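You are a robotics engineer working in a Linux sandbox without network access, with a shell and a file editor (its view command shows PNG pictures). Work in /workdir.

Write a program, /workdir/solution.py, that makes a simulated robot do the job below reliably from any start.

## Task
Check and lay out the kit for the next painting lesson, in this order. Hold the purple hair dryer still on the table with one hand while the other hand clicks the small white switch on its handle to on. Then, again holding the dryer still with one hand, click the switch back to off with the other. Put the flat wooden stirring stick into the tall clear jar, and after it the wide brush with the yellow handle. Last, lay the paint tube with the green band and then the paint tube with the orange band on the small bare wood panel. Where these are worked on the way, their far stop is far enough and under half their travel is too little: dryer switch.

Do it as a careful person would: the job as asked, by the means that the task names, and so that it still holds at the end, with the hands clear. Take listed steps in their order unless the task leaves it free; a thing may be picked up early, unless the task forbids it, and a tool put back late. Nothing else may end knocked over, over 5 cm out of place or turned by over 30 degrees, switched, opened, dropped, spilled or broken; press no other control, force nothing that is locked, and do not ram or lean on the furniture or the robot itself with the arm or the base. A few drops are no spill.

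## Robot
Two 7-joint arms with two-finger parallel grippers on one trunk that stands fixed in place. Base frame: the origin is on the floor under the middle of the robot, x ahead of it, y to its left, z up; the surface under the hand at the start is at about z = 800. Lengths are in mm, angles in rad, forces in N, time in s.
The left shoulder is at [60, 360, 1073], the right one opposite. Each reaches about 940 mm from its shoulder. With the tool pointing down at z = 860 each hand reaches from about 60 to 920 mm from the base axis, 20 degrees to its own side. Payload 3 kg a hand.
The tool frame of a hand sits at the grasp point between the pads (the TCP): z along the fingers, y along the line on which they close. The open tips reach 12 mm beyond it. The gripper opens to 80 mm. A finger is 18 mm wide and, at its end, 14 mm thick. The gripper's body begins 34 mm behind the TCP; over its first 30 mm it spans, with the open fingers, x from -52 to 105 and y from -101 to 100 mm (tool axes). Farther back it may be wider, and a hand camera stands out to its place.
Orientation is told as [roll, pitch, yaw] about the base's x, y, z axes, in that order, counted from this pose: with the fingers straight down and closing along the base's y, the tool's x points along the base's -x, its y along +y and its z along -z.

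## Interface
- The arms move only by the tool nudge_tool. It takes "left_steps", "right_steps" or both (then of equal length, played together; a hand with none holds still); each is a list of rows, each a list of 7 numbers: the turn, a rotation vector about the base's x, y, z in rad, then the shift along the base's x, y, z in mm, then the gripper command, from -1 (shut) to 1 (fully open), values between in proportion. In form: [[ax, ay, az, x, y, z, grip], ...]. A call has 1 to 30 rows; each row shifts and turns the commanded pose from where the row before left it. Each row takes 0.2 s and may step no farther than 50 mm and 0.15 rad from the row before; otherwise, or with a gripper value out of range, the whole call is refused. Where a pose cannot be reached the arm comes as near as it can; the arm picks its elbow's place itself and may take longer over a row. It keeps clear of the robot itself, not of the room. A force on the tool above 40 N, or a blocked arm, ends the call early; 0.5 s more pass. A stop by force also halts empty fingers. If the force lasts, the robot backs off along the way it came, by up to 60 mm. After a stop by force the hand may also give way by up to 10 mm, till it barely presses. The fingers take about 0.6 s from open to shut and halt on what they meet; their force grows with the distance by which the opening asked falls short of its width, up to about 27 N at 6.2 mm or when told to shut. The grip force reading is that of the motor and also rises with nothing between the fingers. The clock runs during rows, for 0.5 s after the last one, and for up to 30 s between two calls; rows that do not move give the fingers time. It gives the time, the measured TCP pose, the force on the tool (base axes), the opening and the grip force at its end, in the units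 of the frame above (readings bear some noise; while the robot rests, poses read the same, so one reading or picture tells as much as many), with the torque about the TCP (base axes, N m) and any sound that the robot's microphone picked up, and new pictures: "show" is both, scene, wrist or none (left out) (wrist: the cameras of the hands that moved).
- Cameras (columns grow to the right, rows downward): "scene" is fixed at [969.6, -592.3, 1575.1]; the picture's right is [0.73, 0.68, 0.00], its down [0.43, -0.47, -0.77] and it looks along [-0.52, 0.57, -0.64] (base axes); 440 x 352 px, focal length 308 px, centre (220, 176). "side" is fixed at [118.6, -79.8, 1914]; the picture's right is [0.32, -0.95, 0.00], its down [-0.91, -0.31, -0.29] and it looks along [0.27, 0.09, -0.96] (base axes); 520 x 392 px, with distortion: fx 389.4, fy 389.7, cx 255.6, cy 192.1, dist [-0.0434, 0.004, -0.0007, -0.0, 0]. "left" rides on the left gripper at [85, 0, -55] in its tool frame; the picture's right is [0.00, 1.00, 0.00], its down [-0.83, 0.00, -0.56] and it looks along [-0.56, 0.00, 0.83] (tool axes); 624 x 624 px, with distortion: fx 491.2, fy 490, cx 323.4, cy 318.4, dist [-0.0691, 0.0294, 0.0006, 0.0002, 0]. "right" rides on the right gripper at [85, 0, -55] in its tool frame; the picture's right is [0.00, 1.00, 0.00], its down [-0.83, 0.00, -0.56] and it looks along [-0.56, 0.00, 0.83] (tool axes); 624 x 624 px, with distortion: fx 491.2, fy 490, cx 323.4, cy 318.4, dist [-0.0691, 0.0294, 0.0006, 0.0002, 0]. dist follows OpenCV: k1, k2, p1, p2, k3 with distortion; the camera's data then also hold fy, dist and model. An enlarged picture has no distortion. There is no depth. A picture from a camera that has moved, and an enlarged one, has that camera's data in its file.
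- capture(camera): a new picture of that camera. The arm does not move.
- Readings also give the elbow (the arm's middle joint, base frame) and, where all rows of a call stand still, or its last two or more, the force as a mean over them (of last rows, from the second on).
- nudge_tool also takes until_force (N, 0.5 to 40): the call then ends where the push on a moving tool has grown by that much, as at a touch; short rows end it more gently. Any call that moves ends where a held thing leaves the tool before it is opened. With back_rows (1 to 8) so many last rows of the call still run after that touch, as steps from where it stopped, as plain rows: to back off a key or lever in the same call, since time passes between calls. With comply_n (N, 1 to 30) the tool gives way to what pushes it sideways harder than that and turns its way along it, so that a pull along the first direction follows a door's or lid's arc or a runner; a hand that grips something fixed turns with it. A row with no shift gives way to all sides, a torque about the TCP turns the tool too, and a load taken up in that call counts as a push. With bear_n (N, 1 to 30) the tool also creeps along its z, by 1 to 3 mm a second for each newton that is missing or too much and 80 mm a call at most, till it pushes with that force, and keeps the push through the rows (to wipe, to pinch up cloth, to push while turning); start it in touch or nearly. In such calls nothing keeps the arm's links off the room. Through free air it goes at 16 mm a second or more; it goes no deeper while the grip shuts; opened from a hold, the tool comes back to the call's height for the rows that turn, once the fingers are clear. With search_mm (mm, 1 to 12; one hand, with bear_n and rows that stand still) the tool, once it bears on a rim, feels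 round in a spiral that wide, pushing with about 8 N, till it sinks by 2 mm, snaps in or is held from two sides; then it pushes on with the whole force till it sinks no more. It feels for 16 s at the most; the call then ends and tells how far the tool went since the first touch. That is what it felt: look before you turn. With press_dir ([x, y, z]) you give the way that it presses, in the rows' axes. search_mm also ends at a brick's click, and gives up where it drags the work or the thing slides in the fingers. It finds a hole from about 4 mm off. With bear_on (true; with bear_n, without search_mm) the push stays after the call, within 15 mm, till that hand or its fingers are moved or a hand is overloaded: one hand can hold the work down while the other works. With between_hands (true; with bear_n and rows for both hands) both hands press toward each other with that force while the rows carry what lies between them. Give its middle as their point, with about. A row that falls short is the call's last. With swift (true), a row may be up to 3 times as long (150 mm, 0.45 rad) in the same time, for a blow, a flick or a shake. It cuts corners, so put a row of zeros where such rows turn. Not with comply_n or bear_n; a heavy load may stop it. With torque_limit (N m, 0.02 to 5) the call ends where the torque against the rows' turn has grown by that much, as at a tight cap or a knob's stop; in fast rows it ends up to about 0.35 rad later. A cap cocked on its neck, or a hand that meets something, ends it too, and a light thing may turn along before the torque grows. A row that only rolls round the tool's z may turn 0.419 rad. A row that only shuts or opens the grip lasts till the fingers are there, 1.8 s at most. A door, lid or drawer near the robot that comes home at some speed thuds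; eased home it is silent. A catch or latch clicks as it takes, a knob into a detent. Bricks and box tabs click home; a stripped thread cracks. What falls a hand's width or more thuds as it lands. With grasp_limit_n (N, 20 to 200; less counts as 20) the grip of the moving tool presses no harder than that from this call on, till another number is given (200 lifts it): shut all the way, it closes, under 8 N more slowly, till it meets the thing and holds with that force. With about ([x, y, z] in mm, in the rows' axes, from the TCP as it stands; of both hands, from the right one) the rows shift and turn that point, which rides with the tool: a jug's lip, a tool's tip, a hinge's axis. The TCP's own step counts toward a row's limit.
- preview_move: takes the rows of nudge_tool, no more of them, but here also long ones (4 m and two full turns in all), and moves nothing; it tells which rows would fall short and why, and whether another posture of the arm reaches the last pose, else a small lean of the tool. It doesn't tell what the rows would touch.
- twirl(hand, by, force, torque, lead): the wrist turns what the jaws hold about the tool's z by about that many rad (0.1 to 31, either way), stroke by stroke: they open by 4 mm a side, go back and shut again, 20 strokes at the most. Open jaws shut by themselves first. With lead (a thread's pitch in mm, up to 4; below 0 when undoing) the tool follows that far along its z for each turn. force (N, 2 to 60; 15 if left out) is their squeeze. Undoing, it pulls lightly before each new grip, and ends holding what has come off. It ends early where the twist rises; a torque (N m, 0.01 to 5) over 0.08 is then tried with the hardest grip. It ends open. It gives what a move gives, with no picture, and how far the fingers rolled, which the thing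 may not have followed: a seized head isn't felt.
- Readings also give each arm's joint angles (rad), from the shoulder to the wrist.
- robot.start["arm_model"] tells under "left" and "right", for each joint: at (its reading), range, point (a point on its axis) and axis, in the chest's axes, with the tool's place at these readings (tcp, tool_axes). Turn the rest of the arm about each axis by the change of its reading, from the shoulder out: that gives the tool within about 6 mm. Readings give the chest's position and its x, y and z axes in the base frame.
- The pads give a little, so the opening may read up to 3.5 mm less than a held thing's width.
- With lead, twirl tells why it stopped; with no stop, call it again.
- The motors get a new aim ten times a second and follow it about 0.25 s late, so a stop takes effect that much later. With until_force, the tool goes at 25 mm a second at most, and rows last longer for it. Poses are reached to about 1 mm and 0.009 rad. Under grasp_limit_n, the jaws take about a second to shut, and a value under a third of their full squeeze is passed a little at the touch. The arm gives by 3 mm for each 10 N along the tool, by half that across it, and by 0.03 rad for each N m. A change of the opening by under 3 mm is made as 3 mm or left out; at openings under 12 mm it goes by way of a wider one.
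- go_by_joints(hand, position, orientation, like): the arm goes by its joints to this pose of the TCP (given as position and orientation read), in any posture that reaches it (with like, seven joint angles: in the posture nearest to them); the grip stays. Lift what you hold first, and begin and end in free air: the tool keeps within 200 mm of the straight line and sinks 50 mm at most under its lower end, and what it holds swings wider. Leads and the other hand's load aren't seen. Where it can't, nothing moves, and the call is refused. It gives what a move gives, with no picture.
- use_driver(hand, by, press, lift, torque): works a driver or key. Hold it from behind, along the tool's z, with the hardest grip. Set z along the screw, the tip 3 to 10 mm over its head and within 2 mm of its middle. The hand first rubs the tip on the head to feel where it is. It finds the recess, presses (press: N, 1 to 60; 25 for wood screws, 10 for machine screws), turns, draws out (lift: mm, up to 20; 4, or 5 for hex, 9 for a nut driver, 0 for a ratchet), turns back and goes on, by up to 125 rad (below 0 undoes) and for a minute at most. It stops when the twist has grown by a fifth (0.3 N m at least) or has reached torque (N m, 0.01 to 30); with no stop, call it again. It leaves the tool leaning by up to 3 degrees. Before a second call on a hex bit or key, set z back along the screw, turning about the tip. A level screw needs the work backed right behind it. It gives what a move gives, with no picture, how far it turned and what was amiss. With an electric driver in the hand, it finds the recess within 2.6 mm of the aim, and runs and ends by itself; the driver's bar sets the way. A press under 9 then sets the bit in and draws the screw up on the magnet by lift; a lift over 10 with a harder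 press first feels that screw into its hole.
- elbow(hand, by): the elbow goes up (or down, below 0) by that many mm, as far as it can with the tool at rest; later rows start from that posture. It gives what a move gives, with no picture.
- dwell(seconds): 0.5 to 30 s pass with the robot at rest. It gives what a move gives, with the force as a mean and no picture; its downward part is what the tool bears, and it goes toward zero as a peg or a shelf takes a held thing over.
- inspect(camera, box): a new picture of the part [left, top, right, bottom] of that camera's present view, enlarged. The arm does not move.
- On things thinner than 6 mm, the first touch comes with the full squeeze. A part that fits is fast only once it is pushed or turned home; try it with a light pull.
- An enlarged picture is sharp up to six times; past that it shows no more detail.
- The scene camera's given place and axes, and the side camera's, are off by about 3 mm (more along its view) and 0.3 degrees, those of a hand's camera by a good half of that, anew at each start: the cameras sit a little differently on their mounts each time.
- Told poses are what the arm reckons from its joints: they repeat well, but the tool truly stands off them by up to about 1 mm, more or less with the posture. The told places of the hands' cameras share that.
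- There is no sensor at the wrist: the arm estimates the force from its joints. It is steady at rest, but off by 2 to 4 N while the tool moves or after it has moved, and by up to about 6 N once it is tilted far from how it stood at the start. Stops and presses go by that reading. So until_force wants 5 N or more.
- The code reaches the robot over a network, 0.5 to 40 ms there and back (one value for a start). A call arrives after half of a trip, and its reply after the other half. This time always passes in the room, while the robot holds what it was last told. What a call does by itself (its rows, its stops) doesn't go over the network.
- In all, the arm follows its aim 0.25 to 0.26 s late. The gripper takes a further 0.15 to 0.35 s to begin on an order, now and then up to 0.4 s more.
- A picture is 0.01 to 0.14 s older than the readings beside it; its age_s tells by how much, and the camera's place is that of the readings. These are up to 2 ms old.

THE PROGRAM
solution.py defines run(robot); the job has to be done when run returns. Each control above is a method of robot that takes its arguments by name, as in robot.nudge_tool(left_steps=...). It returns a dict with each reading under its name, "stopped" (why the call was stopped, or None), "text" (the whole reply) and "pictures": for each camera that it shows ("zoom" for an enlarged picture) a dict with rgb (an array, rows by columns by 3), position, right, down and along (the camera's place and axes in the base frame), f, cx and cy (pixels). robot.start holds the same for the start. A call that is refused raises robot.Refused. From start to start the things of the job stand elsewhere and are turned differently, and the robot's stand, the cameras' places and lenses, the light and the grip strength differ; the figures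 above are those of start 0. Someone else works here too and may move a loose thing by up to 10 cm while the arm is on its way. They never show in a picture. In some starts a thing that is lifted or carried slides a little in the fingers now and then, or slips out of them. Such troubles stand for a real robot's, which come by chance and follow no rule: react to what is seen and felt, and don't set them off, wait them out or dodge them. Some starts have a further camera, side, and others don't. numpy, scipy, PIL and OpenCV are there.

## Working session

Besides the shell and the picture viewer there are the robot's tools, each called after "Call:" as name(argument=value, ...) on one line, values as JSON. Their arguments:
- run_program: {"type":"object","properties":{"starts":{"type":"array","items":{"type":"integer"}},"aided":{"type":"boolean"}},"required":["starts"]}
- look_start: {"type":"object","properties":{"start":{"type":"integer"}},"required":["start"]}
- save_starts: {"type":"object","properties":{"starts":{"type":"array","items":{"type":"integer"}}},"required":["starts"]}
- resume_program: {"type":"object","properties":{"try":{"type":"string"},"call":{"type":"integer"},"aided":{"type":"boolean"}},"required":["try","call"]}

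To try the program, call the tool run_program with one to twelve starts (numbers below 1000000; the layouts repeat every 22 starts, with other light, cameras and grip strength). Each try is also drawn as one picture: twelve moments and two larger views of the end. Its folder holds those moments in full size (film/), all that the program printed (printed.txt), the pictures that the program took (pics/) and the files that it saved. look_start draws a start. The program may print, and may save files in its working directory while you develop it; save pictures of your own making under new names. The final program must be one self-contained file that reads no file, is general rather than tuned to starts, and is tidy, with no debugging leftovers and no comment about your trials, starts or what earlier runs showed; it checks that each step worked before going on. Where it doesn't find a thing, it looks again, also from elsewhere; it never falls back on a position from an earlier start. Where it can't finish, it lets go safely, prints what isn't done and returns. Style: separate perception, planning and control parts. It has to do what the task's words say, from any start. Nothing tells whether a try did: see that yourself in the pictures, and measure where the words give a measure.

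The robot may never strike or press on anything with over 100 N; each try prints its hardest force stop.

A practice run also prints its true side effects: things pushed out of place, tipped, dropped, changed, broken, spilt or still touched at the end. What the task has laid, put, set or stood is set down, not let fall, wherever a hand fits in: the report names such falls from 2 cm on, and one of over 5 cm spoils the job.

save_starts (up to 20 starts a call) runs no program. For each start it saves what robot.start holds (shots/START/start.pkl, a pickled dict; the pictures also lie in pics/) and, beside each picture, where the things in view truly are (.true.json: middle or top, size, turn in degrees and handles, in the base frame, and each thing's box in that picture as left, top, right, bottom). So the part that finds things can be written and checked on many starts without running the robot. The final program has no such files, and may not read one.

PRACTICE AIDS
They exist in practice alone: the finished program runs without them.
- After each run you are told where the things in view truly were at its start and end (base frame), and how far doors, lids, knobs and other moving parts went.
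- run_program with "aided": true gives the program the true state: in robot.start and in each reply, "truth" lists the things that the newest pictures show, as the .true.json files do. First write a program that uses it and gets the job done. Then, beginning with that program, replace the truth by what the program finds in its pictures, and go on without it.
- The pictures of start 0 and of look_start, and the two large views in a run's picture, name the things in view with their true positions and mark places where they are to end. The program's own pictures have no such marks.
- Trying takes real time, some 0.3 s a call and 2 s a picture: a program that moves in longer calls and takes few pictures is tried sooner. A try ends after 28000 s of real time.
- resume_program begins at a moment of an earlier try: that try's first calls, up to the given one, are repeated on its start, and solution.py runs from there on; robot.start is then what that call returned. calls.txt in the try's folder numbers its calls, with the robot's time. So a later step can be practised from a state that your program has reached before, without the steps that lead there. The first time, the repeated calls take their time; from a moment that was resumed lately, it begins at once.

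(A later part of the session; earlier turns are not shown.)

```bash
cd /workdir && cat src/b1_view.py src/b2_find.py
```

```text
# ======================================================================================
# Perception: pictures, colours, and fitting shapes to them
# ======================================================================================

def step(values, middle, width):
    return 0.5 + 0.5 * np.tanh((values - middle) / width)


class View:
    """One picture, freed of distortion and colour cast, with the place of its camera."""

    def __init__(self, picture, camera):
        self.at, self.axes = camera.at, camera.axes
        self.focal = np.array([picture["f"], picture.get("fy", picture["f"])])
        self.centre = np.array([picture["cx"], picture["cy"]])
        rgb = np.ascontiguousarray(picture["rgb"], np.uint8)
        if picture.get("dist") is not None:
            lens = np.array([[self.focal[0], 0, self.centre[0]], [0, self.focal[1], self.centre[1]], [0, 0, 1]])
            rgb = cv2.undistort(rgb, lens, np.array(picture["dist"], float))
        self.rgb = cv2.GaussianBlur(rgb.astype(np.float32), (0, 0), 0.6) + 3
        self.clear = np.zeros(rgb.shape[:2], np.uint8)
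        self.clear[2:-2, 2:-2] = 1
        self.hue = self.saturation = self.brightness = None
        self.maps = {}

    def project(self, points):
        """The pixels of points, and their depths."""
        local = (np.asarray(points, float) - self.at) @ self.axes
        return local[..., :2] / np.maximum(local[..., 2:], 5.0) * self.focal + self.centre, local[..., 2]

    def on_plane(self, pixels, height):
        """The points at a given height that the pixels show."""
        flat = (np.asarray(pixels, float) - self.centre) / self.focal
        rays = np.concatenate([flat, np.ones_like(flat[..., :1])], -1) @ self.axes.T
        return self.at + rays * (height - self.at[2]) / np.minimum(rays[..., 2:], -1e-3)

    def sample(self, image, points):
        """The picture's values at points; zero where they are hidden or out of view."""
        pixels, depth = self.project(points)
        pixels = np.where(depth[..., None] > 20, pixels, -9).astype(np.float32).reshape(-1, 2)
        values = ndimage.map_coordinates(image * self.clear, pixels.T[::-1], np.float32, order=1)
        return values.reshape(depth.shape)

    def shows(self, points):
        return self.sample(np.ones(self.clear.shape), points)

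    def outline(self, points):
        """The convex outline of points in the picture."""
        pixels = self.project(points)[0]
        return pixels[cv2.convexHull(pixels.astype(np.float32), returnPoints=False)[:, 0]]

    def region(self, points):
        mask = np.zeros(self.clear.shape, np.uint8)
        cv2.fillConvexPoly(mask, np.round(np.clip(self.outline(points), -9000, 9000)).astype(np.int32), 1)
        return mask

    def without(self, blocks=(), balls=NO_BALLS, margin=0):
        """The same picture, less what is hidden by convex blocks of points and by balls."""
        hidden = np.zeros(self.clear.shape, np.uint8)
        for points in blocks:
            if self.project(points)[1].max() > 20:
                hidden |= self.region(points)
        for pixel, depth, radius in zip(*self.project(balls[:, :3]), balls[:, 3]):
            if depth > radius + 20 and np.abs(pixel).max() < 5000:
                cv2.circle(hidden, tuple(map(int, pixel)), int(self.focal[0] * radius / depth), 1, -1)
        view = copy.copy(self)
        view.clear = self.clear & (1 - cv2.dilate(hidden, np.ones((2 * margin + 1,) * 2)))
        return view

    def table_colour(self):
        """The colour of the bare table in this picture, if enough of it shows."""
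        rows, columns = np.nonzero(self.clear[::6, ::6])
        points = self.on_plane(np.column_stack([columns, rows]) * 6, TABLE)
        colours = self.rgb[::6, ::6][rows, columns][((points[:, :2] > REACH[0]) & (points[:, :2] < REACH[1])).all(1)]
        colours = colours[(np.ptp(colours, axis=1) < 0.3 * colours.max(1)) & (colours.max(1) < 250)]
        if len(colours) < 800:
            return None
        colours = colours[colours[:, 1] > 0.6 * np.percentile(colours[:, 1], 85)]
        return np.median(colours / colours[:, 1:2], 0) * np.median(colours[:, 1])

    def balance(self, white):
        """Works out hue, saturation and brightness against the table's white."""
        red, green, blue = np.moveaxis(np.log(self.rgb / np.float32(white)), 2, 0)
        warm, leafy = red - blue, (2 * green - red - blue) / np.sqrt(3)
        self.hue = np.degrees(np.arctan2(leafy, warm))
        self.saturation = np.hypot(warm, leafy)
        self.brightness = np.exp(np.maximum(np.maximum(red, green), blue))

    def paint(self, name):
        """For each pixel, how well its colour agrees with a paint, from 0 to 1."""
        if name not in self.maps:
            hue, saturation, brightness = PAINTS[name]
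            agreement = np.ones_like(self.hue)
            if hue:
                agreement *= step(hue[1] - np.abs((self.hue - hue[0] + 180) % 360 - 180), 0, 2.5)
            for values, (low, high) in ((self.saturation, saturation), (self.brightness, brightness)):
                agreement *= step(values, low, 0.01 + 0.12 * abs(low)) * step(high - values, 0, 0.01 + 0.1 * high)
            self.maps[name] = agreement.astype(np.float32)
        return self.maps[name]

    def edges(self, width):
        """How the edges run, as complex numbers of twice their normal's angle; any clear edge has length 1."""
        if width not in self.maps:
            grey = cv2.GaussianBlur(np.log(self.rgb.mean(2)), (0, 0), width)
            slope = (cv2.Sobel(grey, -1, 1, 0) + 1j * cv2.Sobel(grey, -1, 0, 1)) / 8
            self.maps[width] = slope ** 2 / (np.abs(slope) ** 2 + (0.016 / width) ** 2)
        return self.maps[width]

    def blurred(self, name, width):
        clear = self.clear.astype(np.float32)
        weights = cv2.GaussianBlur(clear, (0, 0), width) + 1e-3
        return cv2.GaussianBlur(self.paint(name) * clear, (0, 0), width) / weights


def render(view, parts, pixels, softness):
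    """How much of each pixel each paint covers, with soft edges."""
    covers = {part.paint: np.zeros(len(pixels)) for part in parts if part.paint}
    for part in sorted(parts, key=lambda part: (part.on_top, -np.linalg.norm(part.points - view.at, axis=1).min())):
        outline = view.outline(part.points)
        edges = np.roll(outline, -1, 0) - outline
        normals = edges[:, ::-1] * [-1, 1] / (np.linalg.norm(edges, axis=1, keepdims=True) + 1e-9)
        cover = step((pixels @ normals.T - (outline * normals).sum(1)).min(1), 0, softness)
        for paint, so_far in covers.items():
            so_far += cover * ((paint == part.paint) - so_far)
    return covers


def painted_points(parts):
    return np.vstack([part.points for part in parts if part.paint])


def pixels_per_mm(view, parts):
    return view.focal[0] / max(np.linalg.norm(painted_points(parts).mean(0) - view.at), 60.0)


def fit(views, shape, count, blurs=(4.0, 1.6, 0.6), pull=0.01):
    """Adjusts count numbers, each worth about a mm, until the parts of shape(numbers) cover their paints."""
    numbers = np.zeros(count)
    for blur in blurs:
        targets, parts = [], [part for part in shape(numbers) if part.paint]
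        for view in views:
            width = max(0.8, blur * pixels_per_mm(view, parts))
            band = np.zeros(view.clear.shape, np.uint8)
            outlines = [np.clip(view.outline(part.points), -9000, 9000).astype(np.int32) for part in parts]
            cv2.polylines(band, outlines, True, 1, int(5 * width + 4))
            rows, columns = np.nonzero(band & view.clear)
            chosen = np.random.default_rng(0).permutation(len(rows))[:1800]
            rows, columns = rows[chosen], columns[chosen]
            seen = {part.paint: view.blurred(part.paint, width)[rows, columns] for part in parts}
            targets.append((view, np.column_stack([columns, rows]).astype(float), seen, 1.25 * width + 0.3))

        def misfit(trial):
            errors, trial_parts = [pull * trial], shape(trial)
            for each, pixels, paints, softness in targets:
                errors += [cover * (1 - paints[paint]) if paint == "pale" else cover - paints[paint]
                           for paint, cover in render(each, trial_parts, pixels, softness).items()]
            return np.concatenate(errors)

        def slopes(trial):
            here = misfit(trial)
            return np.column_stack([(misfit(trial + 0.05 * row) - here) / 0.05 for row in np.eye(count)])

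        numbers = optimize.least_squares(misfit, numbers, slopes, max_nfev=12, ftol=1e-3, x_scale=4 * blur).x
    return numbers


def agreement(view, parts):
    """How well the picture bears out the parts (1 at best), and how much of them is in view.

    A paint has to fill its parts and to be absent round them, except for pale, which the table has too.
    """
    scale = pixels_per_mm(view, parts)
    corners, depths = view.project(painted_points(parts))
    if depths.min() < 10:
        return 0.0, 0.0
    low, high = np.clip(corners.min(0) - 7 * scale, -700, 1300), np.clip(corners.max(0) + 7 * scale, -700, 1300)
    spacing = max(1, int(np.sqrt(np.prod(high - low) / 14000)))
    columns, rows = np.meshgrid(*(np.arange(int(a), int(b) + 1, spacing) for a, b in zip(low, high)))
    within = (columns >= 0) & (columns < view.clear.shape[1]) & (rows >= 0) & (rows < view.clear.shape[0])
    index = (np.where(within, rows, 0), np.where(within, columns, 0))
    clear = view.clear[index] > 0
    if not clear.any():
        return 0.0, 0.0
    results = []
    for paint, cover in render(view, parts, np.column_stack([columns.ravel(), rows.ravel()]), 0.5).items():
        cover, seen = cover.reshape(rows.shape) > 0.5, view.paint(paint)[index]
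        margin = max(0.7 * scale, 1.2) / spacing
        inside, apart = ndimage.distance_transform_edt(cover) > margin, ndimage.distance_transform_edt(~cover)
        around = (apart > 2 * margin) & (apart < 6 * scale / spacing)
        share = min((zone & clear).sum() / max(zone.sum(), 1) for zone in (inside, around))
        score = 0.0
        if share > 0:
            filled = seen[inside & clear].mean()
            score = min(1.0, 3 * filled - 1.5) if paint == "pale" else filled - seen[around & clear].mean()
        results.append((WEIGHTS.get(paint, 1.0), share, score))
    weights, shares, scores = np.array(results).T
    if not shares.any():
        return 0.0, 0.0
    quality = np.exp(np.average(np.log(np.maximum(scores, 0.02)), weights=weights * shares))
    return float(quality), float(np.average(shares, weights=weights))


def top_map(view, height, spacing):
    """The points, at a height, of a grid over that part of the table which is in view."""
    rows, columns = view.clear.shape
    corners = view.on_plane([[0, 0], [columns, 0], [0, rows], [columns, rows]], height)[:, :2]
    low, high = np.clip(corners.min(0), *REACH), np.clip(corners.max(0), *REACH)
    x, y = np.meshgrid(*(np.arange(a - 40, b + 40, spacing) for a, b in zip(low, high)))
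    return np.stack([x, y, np.full_like(x, height)], -1)


def peaks(score, count, apart):
    """The indices of the highest local peaks."""
    found = np.argwhere(score == ndimage.maximum_filter(score, apart, mode="wrap"))
    return [tuple(index) for index in found[np.argsort(-score[tuple(found.T)])[:count]]]


# ======================================================================================
# Perception: the things
# ======================================================================================

@dataclass(frozen=True)
class Sighting:
    """Where a thing was seen, how well the picture agreed, and how much of the thing it showed."""
    pose: Pose
    quality: float
    share: float

    @property
    def weight(self):
        return self.quality * np.sqrt(self.share)


def mount_error(picture, views, opening):
    """How far a hand's camera sits off its told place, in its own axes, from where its views show the pads."""
    view = View(picture, MOUNT)
    view.maps["pad"] = np.min([each.paint("pad") for each in views], 0)

    def shape(numbers):
        return placed(pad_parts(opening), Pose(-MOUNT.axes @ numbers, np.eye(3)))

    error = fit([view], shape, 3, blurs=(2.5, 1.0, 0.3))
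    return error if agreement(view, shape(error))[0] > 0.5 and np.abs(error).max() < 8 else np.zeros(3)


def lying_guesses(view, name, count=4, spacing=2.5):
    """Rough places of a lying thing: where its pattern of paints, seen from above, matches best."""
    parts = [part for part in PARTS[name] if part.paint]
    grid = top_map(view, TABLE + SIGHT_HEIGHT[name], spacing)
    clear = view.shows(grid)
    maps = {part.paint: view.sample(view.paint(part.paint), grid) - (0.8 if part.paint == "pale" else 0.3) * clear
            for part in parts}
    middle = np.r_[next(part for part in parts if part.paint != "pale").points.mean(0)[:2], 0]
    half = int(np.linalg.norm((painted_points(parts) - middle)[:, :2], axis=1).max() / spacing) + 5
    yaws = np.radians(np.arange(0, 180 if name in (STICK, PANEL) else 360, 6))
    scores = np.zeros((len(yaws), *clear.shape), np.float32)
    for score, yaw in zip(scores, yaws):
        for paint, seen in maps.items():
            shape = np.zeros((2 * half + 1,) * 2, np.uint8)
            for part in parts:
                if part.paint == paint:
                    corners = ((part.points - middle) @ turn(UP, yaw).T)[:, :2] / spacing + half
                    cv2.fillConvexPoly(shape, cv2.convexHull(np.round(corners * 8).astype(np.int32)), 1, shift=3)
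            around = cv2.dilate(shape, np.ones((7, 7))) - cv2.dilate(shape, np.ones((3, 3)))
            pattern = np.float32(shape / shape.sum() - (paint != "pale") * around / around.sum())
            score += WEIGHTS.get(paint, 1.0) * cv2.filter2D(seen, -1, pattern, borderType=cv2.BORDER_CONSTANT)
    least = 0.25 * sum(WEIGHTS.get(paint, 1.0) for paint in maps if paint != "pale")
    sectors = scores.reshape(-1, 10, *clear.shape)
    best, guesses = sectors.max(1), []
    for sector, row, column in peaks(best, count, (3, 13, 13)):
        if best[sector, row, column] > least:
            yaw = yaws[10 * sector + sectors[sector, :, row, column].argmax()]
            guesses.append(Pose.flat([*grid[row, column, :2], TABLE], yaw) @ Pose.flat(-middle, 0))
    return guesses


def lying_at(view, name, guess):
    """Fits a lying thing to the picture, by two shifts and a turn from a guess."""
    def pose(numbers):
        return guess @ Pose.flat([numbers[0], numbers[1], 0], numbers[2] / 60)

    best = pose(fit([view], lambda numbers: placed(PARTS[name], pose(numbers)), 3))
    return Sighting(best, *agreement(view, placed(PARTS[name], best)))


def edge_match(view, points, tangents, width):
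    """At each point, how clearly the picture has an edge along the tangent, and whether the point is in view."""
    pixels, depth = view.project(points)
    along = (view.project(points + tangents)[0] - pixels) @ [1, 1j]
    columns, rows = np.moveaxis(np.clip(np.round(pixels), 0, np.array(view.clear.shape[::-1]) - 1).astype(int), -1, 0)
    seen = ((view.clear[rows, columns] > 0) & (depth > 40)).astype(float)
    return -seen * (view.edges(width)[rows, columns] * np.conj(along) / (along + 1e-9)).real, seen


def jar_scores(view, feet, width):
    """For jars that stand at these points: how well the picture has their rim and outline, and how much shows."""
    circle = ring(1, 0, 40)
    rim, rim_seen = edge_match(view, feet[:, None] + JAR_RADIUS * circle + JAR_HEIGHT * UP, np.cross(UP, circle), width)

    eye = view.at - feet
    radius = JAR_FOOT + (JAR_RADIUS - JAR_FOOT) * eye[:, 2] / JAR_HEIGHT
    graze = np.arccos(radius / np.maximum(np.hypot(eye[:, 0], eye[:, 1]), radius))[:, None]
    angles = np.arctan2(eye[:, 1], eye[:, 0])[:, None] + graze * np.r_[[-1] * 6, [1] * 6, np.linspace(-0.9, 0.9, 10)]
    outward = np.stack([np.cos(angles), np.sin(angles), 0 * angles], -1)
    part = np.r_[np.tile(np.linspace(0.08, 0.85, 6), 2), np.zeros(10)][:, None]
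    rise = (JAR_RADIUS - JAR_FOOT) * outward + JAR_HEIGHT * UP
    wall, wall_seen = edge_match(view, feet[:, None] + JAR_FOOT * outward + part * rise,
                                 np.where(part > 0, rise / JAR_HEIGHT, np.cross(UP, outward)), width)

    showing = np.clip(graze[:, 0] - 0.3, 0, 1)
    in_view = rim_seen.sum(1) + showing * wall_seen.sum(1)
    return (rim.sum(1) + showing * wall.sum(1)) / np.maximum(in_view, 1), in_view / (len(circle) + showing * len(part))


def jar_guesses(view, count=3):
    feet = top_map(view, TABLE + JAR_HEIGHT, 4.0) - JAR_HEIGHT * UP
    quality, share = jar_scores(view, feet.reshape(-1, 3), 2.5)
    scores = (quality * share).reshape(feet.shape[:2])
    return [Pose.flat(feet[index], 0) for index in peaks(scores, count, 9) if scores[index] > 0.15]


def jar_at(view, guess):
    """Fits the jar to the picture, starting from a guess."""
    at = guess.at
    for spacing, width in ((1.5, 2.0), (0.5, 1.2)):
        feet = at + spacing * np.array([[x, y, 0] for x in range(-6, 7) for y in range(-6, 7)])
        quality, share = jar_scores(view, feet, width)
        best = np.argmax(ndimage.gaussian_filter(quality.reshape(13, 13), 1.0, mode="nearest"))
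        at = feet[best]
    return Sighting(Pose.flat(at, 0), float(quality[best]), float(share[best]))


def leaning_in_jar(view, name, jar):
    """Balls along the stick or brush, in the jar's frame, if a view from above shows it leaning in there."""
    feet = np.array([[x, y, JAR_FLOOR] for x in range(-36, 37, 6) for y in range(-36, 37, 6) if np.hypot(x, y) < 38])
    rests = ring(JAR_RADIUS - 6, min(LENGTH[name] - 2, JAR_HEIGHT), 72)
    feet, rests = np.repeat(feet, len(rests), 0), np.tile(rests, (len(feet), 1))
    ways = (rests - feet) / np.linalg.norm(rests - feet, axis=1, keepdims=True)
    paint, spans = ("wood", [(0.04, 0.95)]) if name == STICK else ("yellow", [(0.38, 0.95), (0.05, 0.63)])
    feet, ways = np.tile(feet, (len(spans), 1)), np.tile(ways, (len(spans), 1))
    parts = np.repeat([np.linspace(*span, 12) for span in spans], len(rests), 0)
    lines = jar.apply(feet[:, None] + LENGTH[name] * parts[..., None] * ways[:, None])
    near = view.sample(cv2.dilate(view.paint(paint), np.ones((9, 9))), lines)
    scores = near.reshape(-1, 3, 4).mean(2).min(1) * (ways[:, 2] < 0.996)
    best = np.argmax(scores + 0.3 * view.sample(view.blurred(paint, 3.0), lines).mean(1))
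    if scores[best] < 0.55:
        return None
    return chain([*feet[best], 8], [*(feet[best] + LENGTH[name] * ways[best]), 8], 14)


def switch_at(views, dryer):
    """The pose of the knob's top, and how far the knob has slid from off; None if the views don't show it."""
    def frame(numbers):
        return dryer @ Pose.flat([*numbers[:2], numbers[2] if len(views) > 1 else 0], 0)

    def shape(numbers, slid):
        knob = KNOB + [KNOB_OFF - slid - numbers[3], 0, 0]
        return placed([Part("plate", PLATE), Part("knob", knob, on_top=1)], frame(numbers))

    for view in views:
        plain = 1 - view.paint("purple")
        around = (view.region(dryer.apply(box([44, -8, 52], [79, 8, KNOB_TOP]))) & view.clear & (plain > 0.5)) > 0
        if around.sum() < 100:
            return None
        bright = step(np.log(view.brightness), np.log(np.percentile(view.brightness[around], [30, 90])).mean(), 0.1)
        view.maps["knob"], view.maps["plate"] = plain * bright, plain * (1 - bright)

    results = []
    for start in (0.0, KNOB_TRAVEL):
        found = fit(views, lambda numbers: shape(numbers, start), 4, blurs=(2.0, 0.8, 0.3), pull=0.05)
        results.append((min(agreement(view, shape(found, start))[0] for view in views), start + found[3], found))
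    quality, slid, found = max(results, key=lambda result: result[0])
    if quality < 0.55:
        return None
    return frame(found) @ Pose.flat([KNOB_OFF - slid, 0, KNOB_TOP], 0), float(slid)


def cord_across(view, name, pose):
    """Where along a lying thing the black cord lies across it, if it does."""
    along = np.arange(4 - LENGTH[name] / 2, 72 if name == STICK else 33, 1.5)
    tops = np.interp(along, [-59, 14, 37], [6, 24, 30]) if name in TUBES else np.full(len(along), 2 * AXIS_HEIGHT[name] + 3)
    across = np.linspace(-15, 15, 21)
    lines = np.stack(np.broadcast_arrays(along[:, None, None] + np.linspace(-1.2, 1.2, 13)[:, None] * across, across,
                                         tops[:, None, None]), -1)
    dark = view.sample(view.paint("dark") * step(0.3 - view.saturation, 0, 0.05), pose.apply(lines))
    scores = np.minimum(dark.mean(2), dark[..., 9:12].mean(2)).max(1)
    return float(along[scores > scores.max() - 0.05].mean()) if scores.max() > 0.82 else None


def grip_seen(views, name, tool, grip):
    """The tool's pose in the frame of a held thing, which may have slid or tipped between the pads."""
    def moved(numbers):
        return Pose(grip.at + [numbers[0], 0, numbers[1]], turn([0, 1, 0], numbers[2] / 100) @ grip.axes)

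    def shape(numbers):
        return placed(PARTS[name], tool @ moved(numbers).inverse())

    def quality(numbers):
        results = np.array([agreement(view, shape(numbers)) for view in views])
        return np.average(results[:, 0], weights=results[:, 1] + 1e-6)

    found = fit(views, shape, 3, blurs=(8.0, 3.0, 1.0), pull=0.05)
    return moved(found) if quality(found) > max(0.5, quality(np.zeros(3)) + 0.05) else grip
```

```bash
cd /workdir && cat src/b3_eyes.py src/c_plan.py
```

```text
# ======================================================================================
# Perception: keeping track of the things through the hands' cameras
# ======================================================================================

THINGS = (DRYER, JAR, GREEN, ORANGE, PANEL, BRUSH, STICK)
LEAST_QUALITY = {DRYER: 0.6, JAR: 0.55, GREEN: 0.5, ORANGE: 0.5, PANEL: 0.65, BRUSH: 0.6, STICK: 0.65}


class Eyes:
    """Takes pictures and brings the world up to date with them."""

    def __init__(self, driver, world):
        self.driver, self.world = driver, world
        self.errors = {hand: np.zeros(3) for hand in HANDS}
        self.whites = {hand: np.full(3, 150.0) for hand in HANDS}
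        self.sharpness = {}
        self.mistaken = {name: [] for name in THINGS}

    def carried(self):
        """The convex pieces of what the hands carry."""
        return [part.points for hand, (name, grip) in self.world.held.items()
                for part in placed(PARTS[name], self.driver.pose(hand) @ grip.inverse())]

    def develop(self, hand, picture):
        """The view in a picture that a hand's camera took just now, less the robot's own parts."""
        axes = np.column_stack([picture["right"], picture["down"], picture["along"]])
        tool = Pose(self.driver.pose(hand).at, axes @ MOUNT.axes.T)
        view = View(picture, (tool @ MOUNT).shifted(axes @ self.errors[hand]))
        view = view.without([tool.apply(block) for block in finger_blocks(self.driver.width(hand))],
                            self.driver.bulk(other(hand), loaded=False))
        white = view.without(self.carried()).table_colour()
        if white is not None:
            self.whites[hand] = white
        view.balance(self.whites[hand])
        return view

    def take(self, hand):
        return self.develop(hand, self.driver.call("capture", camera=hand)["pictures"][hand])

    def calibrate(self, hand, picture, views):
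        """Finds the camera's true place on the open hand, and corrects the views taken so far."""
        self.errors[hand] = mount_error(picture, views, self.driver.width(hand))
        for view in views:
            view.at = view.at + view.axes @ self.errors[hand]

    def unobstructed(self, view, name):
        """The view, less what other things may hide of this one."""
        blocks = self.carried()
        for rival, pose in self.world.places.items():
            if rival == JAR and name != JAR:
                blocks.append(pose.apply(np.vstack([ring(JAR_FOOT, 0, 16), ring(JAR_RADIUS, JAR_HEIGHT, 16)])))
            elif rival != JAR and SIGHT_HEIGHT[rival] > SIGHT_HEIGHT.get(name, np.inf):
                blocks += [part.points for part in placed(PARTS[rival], pose) if rival != PANEL]
        return view.without(blocks, margin=5)

    def sight(self, view, name, guess):
        if name == JAR:
            return jar_at(view, guess)
        if name not in (DRYER, PANEL):
            on_panel = self.world.panel_margin(guess.at[None])[0] > 0
            guess = Pose(np.r_[guess.at[:2], TABLE + on_panel * PANEL_SIZE[2]], guess.axes)
        return lying_at(view, name, guess)

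    def seek(self, views, name):
        """Looks for a thing anywhere in the views, and takes the most convincing place."""
        sightings = []
        for view in (self.unobstructed(view, name) for view in views):
            for guess in jar_guesses(view) if name == JAR else lying_guesses(view, name):
                found = self.sight(view, name, guess)
                known_false = any(np.linalg.norm(found.pose.at - at) < 25 for at in self.mistaken[name])
                if found.weight > LEAST_QUALITY[name] and not known_false:
                    sightings.append((found, view))
            if any(found.weight > 0.93 for found, _ in sightings):
                break
        if sightings:
            self.record(name, *max(sightings, key=lambda pair: pair[0].weight))
        return bool(sightings)

    def record(self, name, sighting, view):
        self.world.places[name], self.world.lately[name] = sighting.pose, sighting.pose.at
        self.sharpness[name] = sighting.share / np.linalg.norm(view.at - sighting.pose.at)
        if name in LENGTH and sighting.share > 0.7:
            self.world.crossed[name] = cord_across(view, name, sighting.pose)

    def follow(self, view, name, wanted):
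        """Checks a thing's place against the view, and tells whether the view shows the thing.

        A thing that has plainly left its place is sought in the view, and is forgotten if it isn't there.
        """
        known = self.world.places.get(name)
        if known is None:
            return wanted and self.seek([view], name)
        shown = self.unobstructed(view, name)
        if name == JAR:
            share = jar_scores(shown, known.at[None], 1.2)[1][0]
        else:
            share = agreement(shown, placed(PARTS[name], known))[1]
        distance = np.linalg.norm(view.at - known.at)
        if share < (0.3 if wanted else 0.7) or (distance > 600 and not wanted):
            return False
        found = self.sight(shown, name, known)
        if found.quality > LEAST_QUALITY[name] and found.share > 0.7 * share:
            sharper = found.share / distance > 0.8 * self.sharpness.get(name, 0)
            if wanted or sharper or np.linalg.norm(found.pose.at - known.at) > 12:
                self.record(name, found, shown)
            return True
        del self.world.places[name]
        return self.seek([view], name)

    def chart(self, view):
        """Notes where the table is bare, and where it is black, as under the cord."""
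        view, world = view.without(self.carried(), margin=5), self.world
        shown = (view.shows(world.grid) > 0.99) & (np.linalg.norm(world.grid - view.at, axis=2) < 750)
        smooth = step(0.85 - np.abs(view.edges(1.2)), 0, 0.03)
        world.bare[shown] = view.sample(view.paint("bare") * smooth, world.grid[shown])
        world.dark[shown] = view.sample(view.paint("dark"), world.grid[shown])

    def update(self, view, *wanted):
        """Brings the world up to date with a view, and tells whether it shows all the wanted things."""
        self.chart(view)
        return all([self.follow(view, name, name in wanted) or name not in wanted for name in THINGS])


# ======================================================================================
# Planning: the arms' model
# ======================================================================================

# The hand in its tool frame: boxes (middle, half sizes), and balls for the other arm to keep off.
HAND_BOXES = np.array([[0, 0, -52, 20, 102, 18], [0, 0, -89, 26, 102, 19], [-40, 0, -63, 12, 18, 19],
                       [91, 0, -65, 17, 14, 16], [52, 0, -83, 26, 6, 14]], float)
HAND_BALLS = np.vstack([chain([0, -84, -52, 24], [0, 84, -52, 24], 9), chain([0, -78, -84, 30], [0, 78, -84, 30], 7),
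                        [[-38, 0, -63, 27], [91, 0, -65, 22], [55, 0, -83, 16]]])
WRIST_BALLS = np.array([[0, 0, -125, 47], [0, 0, -165, 48], [0, 0, -205, 48], [0, 0, -245, 48],
                        [-45, -45, -128, 28], [-45, 45, -128, 28]], float)
JOINT_MARGIN = 0.22
TRUNK_BALLS = np.vstack([chain([-105, 0, 760, 45], [-105, 0, 1700, 45], 16)]
                        + [chain([60, y, 800, 100], [60, y, 990, 75], 3) for y in (-360, 360)])
# The arms stay within this span of y, clear of what stands or hangs beside the work place.
WORK_SPAN = (-540.0, 680.0)


def finger_boxes(opening):
    half = opening / 2
    return np.array([box for side in (-1, 1) for box in (
        [0, side * (half + 7.5), 2, 9, 7.5, 9.5], [0, side * (half + 15), -14, 10, 10, 7],
        [0, side * (half + 20), -27, 11, 8, 7])], float)


def tip_drop(axes, opening):
    """How far the lowest point of the fingers lies under the TCP."""
    corner = 3.0
    up = axes[2]
    return (9 - corner) * abs(up[0]) + (TIP - corner) * abs(up[2]) + corner + (opening / 2 + 14) * abs(up[1])


def box_gaps(boxes, at, axes, balls):
    """For each of many tool poses, the least distance from the boxes to any ball."""
    if not len(balls):
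        return np.full(len(at), np.inf)
    local = ((balls[None, :, :3] - at[:, None]) @ axes).astype(np.float32)
    least = np.full(len(at), np.inf)
    for box in boxes.astype(np.float32):
        outside = np.maximum(np.abs(local - box[:3]) - box[3:], 0)
        gaps = np.sqrt(np.einsum("nmk,nmk->nm", outside, outside)) - balls[:, 3]
        least = np.minimum(least, gaps.min(1))
    return least


def box_extent(boxes, at, axes, index):
    """For each of many tool poses, the least and the greatest coordinate that the boxes reach."""
    row = axes[:, index]
    middle, half = at[:, index, None] + row @ boxes[:, :3].T, np.abs(row) @ boxes[:, 3:].T
    return (middle - half).min(1), (middle + half).max(1)


def ball_gaps(centres, radii, balls):
    """For each of many sets of balls, the least distance to any of the given balls."""
    if not len(balls) or not len(radii):
        return np.full(len(centres), np.inf)
    squares = (centres ** 2).sum(2)[..., None] + (balls[:, :3] ** 2).sum(1) - 2 * centres @ balls[:, :3].T
    return (np.sqrt(np.maximum(squares, 0)) - balls[:, 3] - radii[:, None]).min((1, 2))


class Arm:
    """Kinematics and bulk of one arm. Joint angles come as rows, many postures at once."""

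    def __init__(self, model, chest):
        self.zero = np.array(model["at"])
        self.low, self.high = np.array(model["range"]).T
        self.points = chest.apply(model["point"])
        self.axes = np.array([chest.axes @ unit(axis) for axis in model["axis"]])
        self.tool = chest @ Pose(np.array(model["tcp"]), Rotation.from_matrix(np.array(model["tool_axes"]).T).as_matrix())
        self.inward = -np.sign(self.points[0, 1])
        self.skews = [np.cross(np.eye(3), axis) for axis in self.axes]

    def forward(self, joints):
        """The TCP, the tool's axes, and each joint's point and axis."""
        joints = np.atleast_2d(joints)
        rotation, shift = np.tile(np.eye(3), (len(joints), 1, 1)), np.zeros((len(joints), 3))
        points, axes = [], []
        for point, axis, skew, angle in zip(self.points, self.axes, self.skews, (joints - self.zero).T):
            points.append(rotation @ point + shift)
            axes.append(rotation @ axis)
            angle = angle[:, None, None]
            rotation = rotation @ (np.eye(3) + np.sin(angle) * skew + (1 - np.cos(angle)) * (skew @ skew))
            shift = points[-1] - rotation @ point
        return rotation @ self.tool.at + shift, rotation @ self.tool.axes, np.stack(points, 1), np.stack(axes, 1)

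    def pose(self, joints):
        at, axes, _, _ = self.forward(joints)
        return Pose(at[0], axes[0])

    def solve(self, joints, at, axes, rounds, spread=0.0):
        """Moves the postures onto the tool poses by least joint steps; spread eases them off the limits."""
        for done in range(rounds + 1):
            now_at, now_axes, points, lines = self.forward(joints)
            error = np.hstack([(at - now_at) / 400,
                               Rotation.from_matrix(axes @ now_axes.transpose(0, 2, 1)).as_rotvec()])
            size = np.linalg.norm(error, axis=1, keepdims=True)
            if done == rounds:
                return joints, size[:, 0] < 0.003
            error *= np.minimum(1, 0.5 / (size + 1e-9))
            jacobian = np.concatenate([np.cross(lines, now_at[:, None] - points) / 400, lines], 2)
            ease = np.maximum(0, self.low + 0.55 - joints) - np.maximum(0, joints - self.high + 0.55)
            ease *= spread * (done < rounds - 4)
            error -= np.einsum("njk,nj->nk", jacobian, ease)
            gram = jacobian.transpose(0, 2, 1) @ jacobian + (2e-4 + 0.02 * np.minimum(size, 0.5))[..., None] * np.eye(6)
            joints = joints + ease + (jacobian @ np.linalg.solve(gram, error[..., None]))[..., 0]
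            joints = np.clip(joints, self.low + 0.02, self.high - 0.02)

    def reach(self, at, axes, swivel):
        """Elbow-up postures for the tool poses, with the elbow swung aside by about swivel."""
        offset = at - 200 * axes[:, :, 2] - self.points[0]
        joints = np.tile([0.0, 0.2, 0.0, 2.0, 0.0, 1.0, 0.0], (len(at), 1))
        joints[:, 0] = np.arctan2(offset[:, 1], np.maximum(offset[:, 0], 60)) * np.sign(self.axes[0, 2]) - swivel
        joints[:, 2] = swivel
        _, now_axes, _, lines = self.forward(joints)
        twist = np.arctan2(np.einsum("nk,nk->n", np.cross(now_axes[:, :, 1], axes[:, :, 1]), lines[:, 6]),
                           np.einsum("nk,nk->n", now_axes[:, :, 1], axes[:, :, 1]))
        middle = (self.low[6] + self.high[6]) / 2
        joints[:, 6] = np.clip((twist - middle + np.pi) % (2 * np.pi) - np.pi + middle, self.low[6], self.high[6])
        return self.solve(joints, at, axes, 22, spread=0.6)

    def strain(self, joints):
        """How awkward each posture is: near a limit, stretched out, or twisted."""
        margin = np.minimum(joints - self.low, self.high - joints)
        cost = 12 * (np.maximum(0, 0.5 - margin) ** 2).sum(1) + 8 * np.maximum(0, 1.0 - joints[:, 3]) ** 2
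        cost += 0.25 * joints[:, 2] ** 2 + 0.1 * joints[:, 4] ** 2 + 0.5 * np.maximum(0, np.abs(joints[:, 0]) - 1.3) ** 2
        return np.where((margin.min(1) < JOINT_MARGIN) | (joints[:, 3] < 0.65), np.inf, cost)

    def links(self, joints):
        """The tool poses, and balls round the links from the shoulder to the wrist."""
        at, axes, points, lines = self.forward(joints)
        shoulder, bend, elbow, wrist = points[:, 0], points[:, 2], points[:, 3], points[:, 4]
        back = lines[:, 4] * np.sign(np.einsum("nk,nk->n", lines[:, 4], elbow - wrist))[:, None]
        aside = self.inward * lines[:, 5]
        balls = [(shoulder + side * lines[:, 1], 62) for side in (-70, 70)]
        balls += [(shoulder + (bend - shoulder) * part, 62) for part in (0.4, 0.6, 0.8)]
        balls += [(elbow + side * lines[:, 3], 58) for side in (-55, 55)]
        balls += [(wrist + along * back + side * aside, radius) for along, side, radius in (
            (320, 0, 62), (270, 0, 60), (220, 5, 58), (170, 55, 42), (120, 82, 36), (70, 92, 36),
            (0, 80, 54), (0, 35, 54), (0, -5, 54))]
        balls += [((wrist + at - 207 * axes[:, :, 2]) / 2, 50)]
        balls += [(at + axes @ ball[:3], ball[3]) for ball in WRIST_BALLS]
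        return at, axes, np.stack([centre for centre, _ in balls], 1), np.array([radius for _, radius in balls], float)

    def bulk(self, joints, opening=80.0):
        """Balls round the whole arm in one posture, as an obstacle for the other arm."""
        at, axes, centres, radii = self.links(joints)
        fingers = np.column_stack([finger_boxes(opening)[:, :3], np.full(6, 13.0)])
        return np.vstack([np.column_stack([centres[0], radii]),
                          Pose(at[0], axes[0]).carry(np.vstack([HAND_BALLS, fingers]))])

    def room(self, joints, scene):
        """How much farther than needed each posture keeps from all that it must not touch."""
        at, axes, centres, radii = self.links(joints)
        fingers = finger_boxes(scene.opening)
        hand = np.vstack([HAND_BOXES, fingers])
        body = np.vstack([TRUNK_BALLS, [[*self.points[0], 125]]])
        heights = np.where(centres[..., 0] + radii > 150, centres[..., 2] - radii - TABLE, np.inf)
        sides = np.minimum(centres[:, 2:, 1] - radii[2:] - WORK_SPAN[0], WORK_SPAN[1] - centres[:, 2:, 1] - radii[2:])
        right_end, left_end = box_extent(hand, at, axes, 1)
        gaps = [heights.min(1) - 22, sides.min(1), right_end - WORK_SPAN[0], WORK_SPAN[1] - left_end,
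                ball_gaps(centres, radii, np.vstack([scene.things, scene.tall])) - 22,
                ball_gaps(centres, radii, scene.partner) - 25,
                ball_gaps(centres[:, 13:], radii[13:], body) - 20,
                ball_gaps(centres[:, 2:13], radii[2:13], TRUNK_BALLS[:16]) - 20,
                box_gaps(hand, at, axes, body) - 25,
                box_gaps(hand, at, axes, scene.partner) - 14,
                box_gaps(hand, at, axes, scene.tall) - 12,
                3 * (box_extent(HAND_BOXES, at, axes, 2)[0] - TABLE - 5),
                3 * (box_gaps(HAND_BOXES, at, axes, np.vstack([scene.things, scene.target])) - 3),
                5 * (box_gaps(fingers, at, axes, scene.things) - 1.5)]
        forearm = centres[:, 7:16]
        for ball in HAND_BALLS[[0, 8, 9, 15, 17]]:
            apart = np.linalg.norm(forearm - (at + axes @ ball[:3])[:, None], axis=2) - radii[7:16] - ball[3]
            gaps.append(2 * (apart.min(1) - 8))
        if len(scene.load):
            load = at[:, None] + scene.load[:, :3] @ axes.transpose(0, 2, 1)
            gaps.append(ball_gaps(load, scene.load[:, 3], np.vstack([scene.things, scene.tall, scene.partner, body])) - 15)
            gaps.append(load[..., 2].min(1) - TABLE - 30)
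        return np.min(gaps, 0)


@dataclass(frozen=True)
class Scene:
    """What one arm has to keep clear of, as balls, and what its hand is like meanwhile."""
    things: np.ndarray
    tall: np.ndarray
    partner: np.ndarray
    target: np.ndarray = None
    load: np.ndarray = None
    opening: float = 80.0

    def __post_init__(self):
        for name in ("target", "load"):
            if getattr(self, name) is None:
                object.__setattr__(self, name, NO_BALLS)
```

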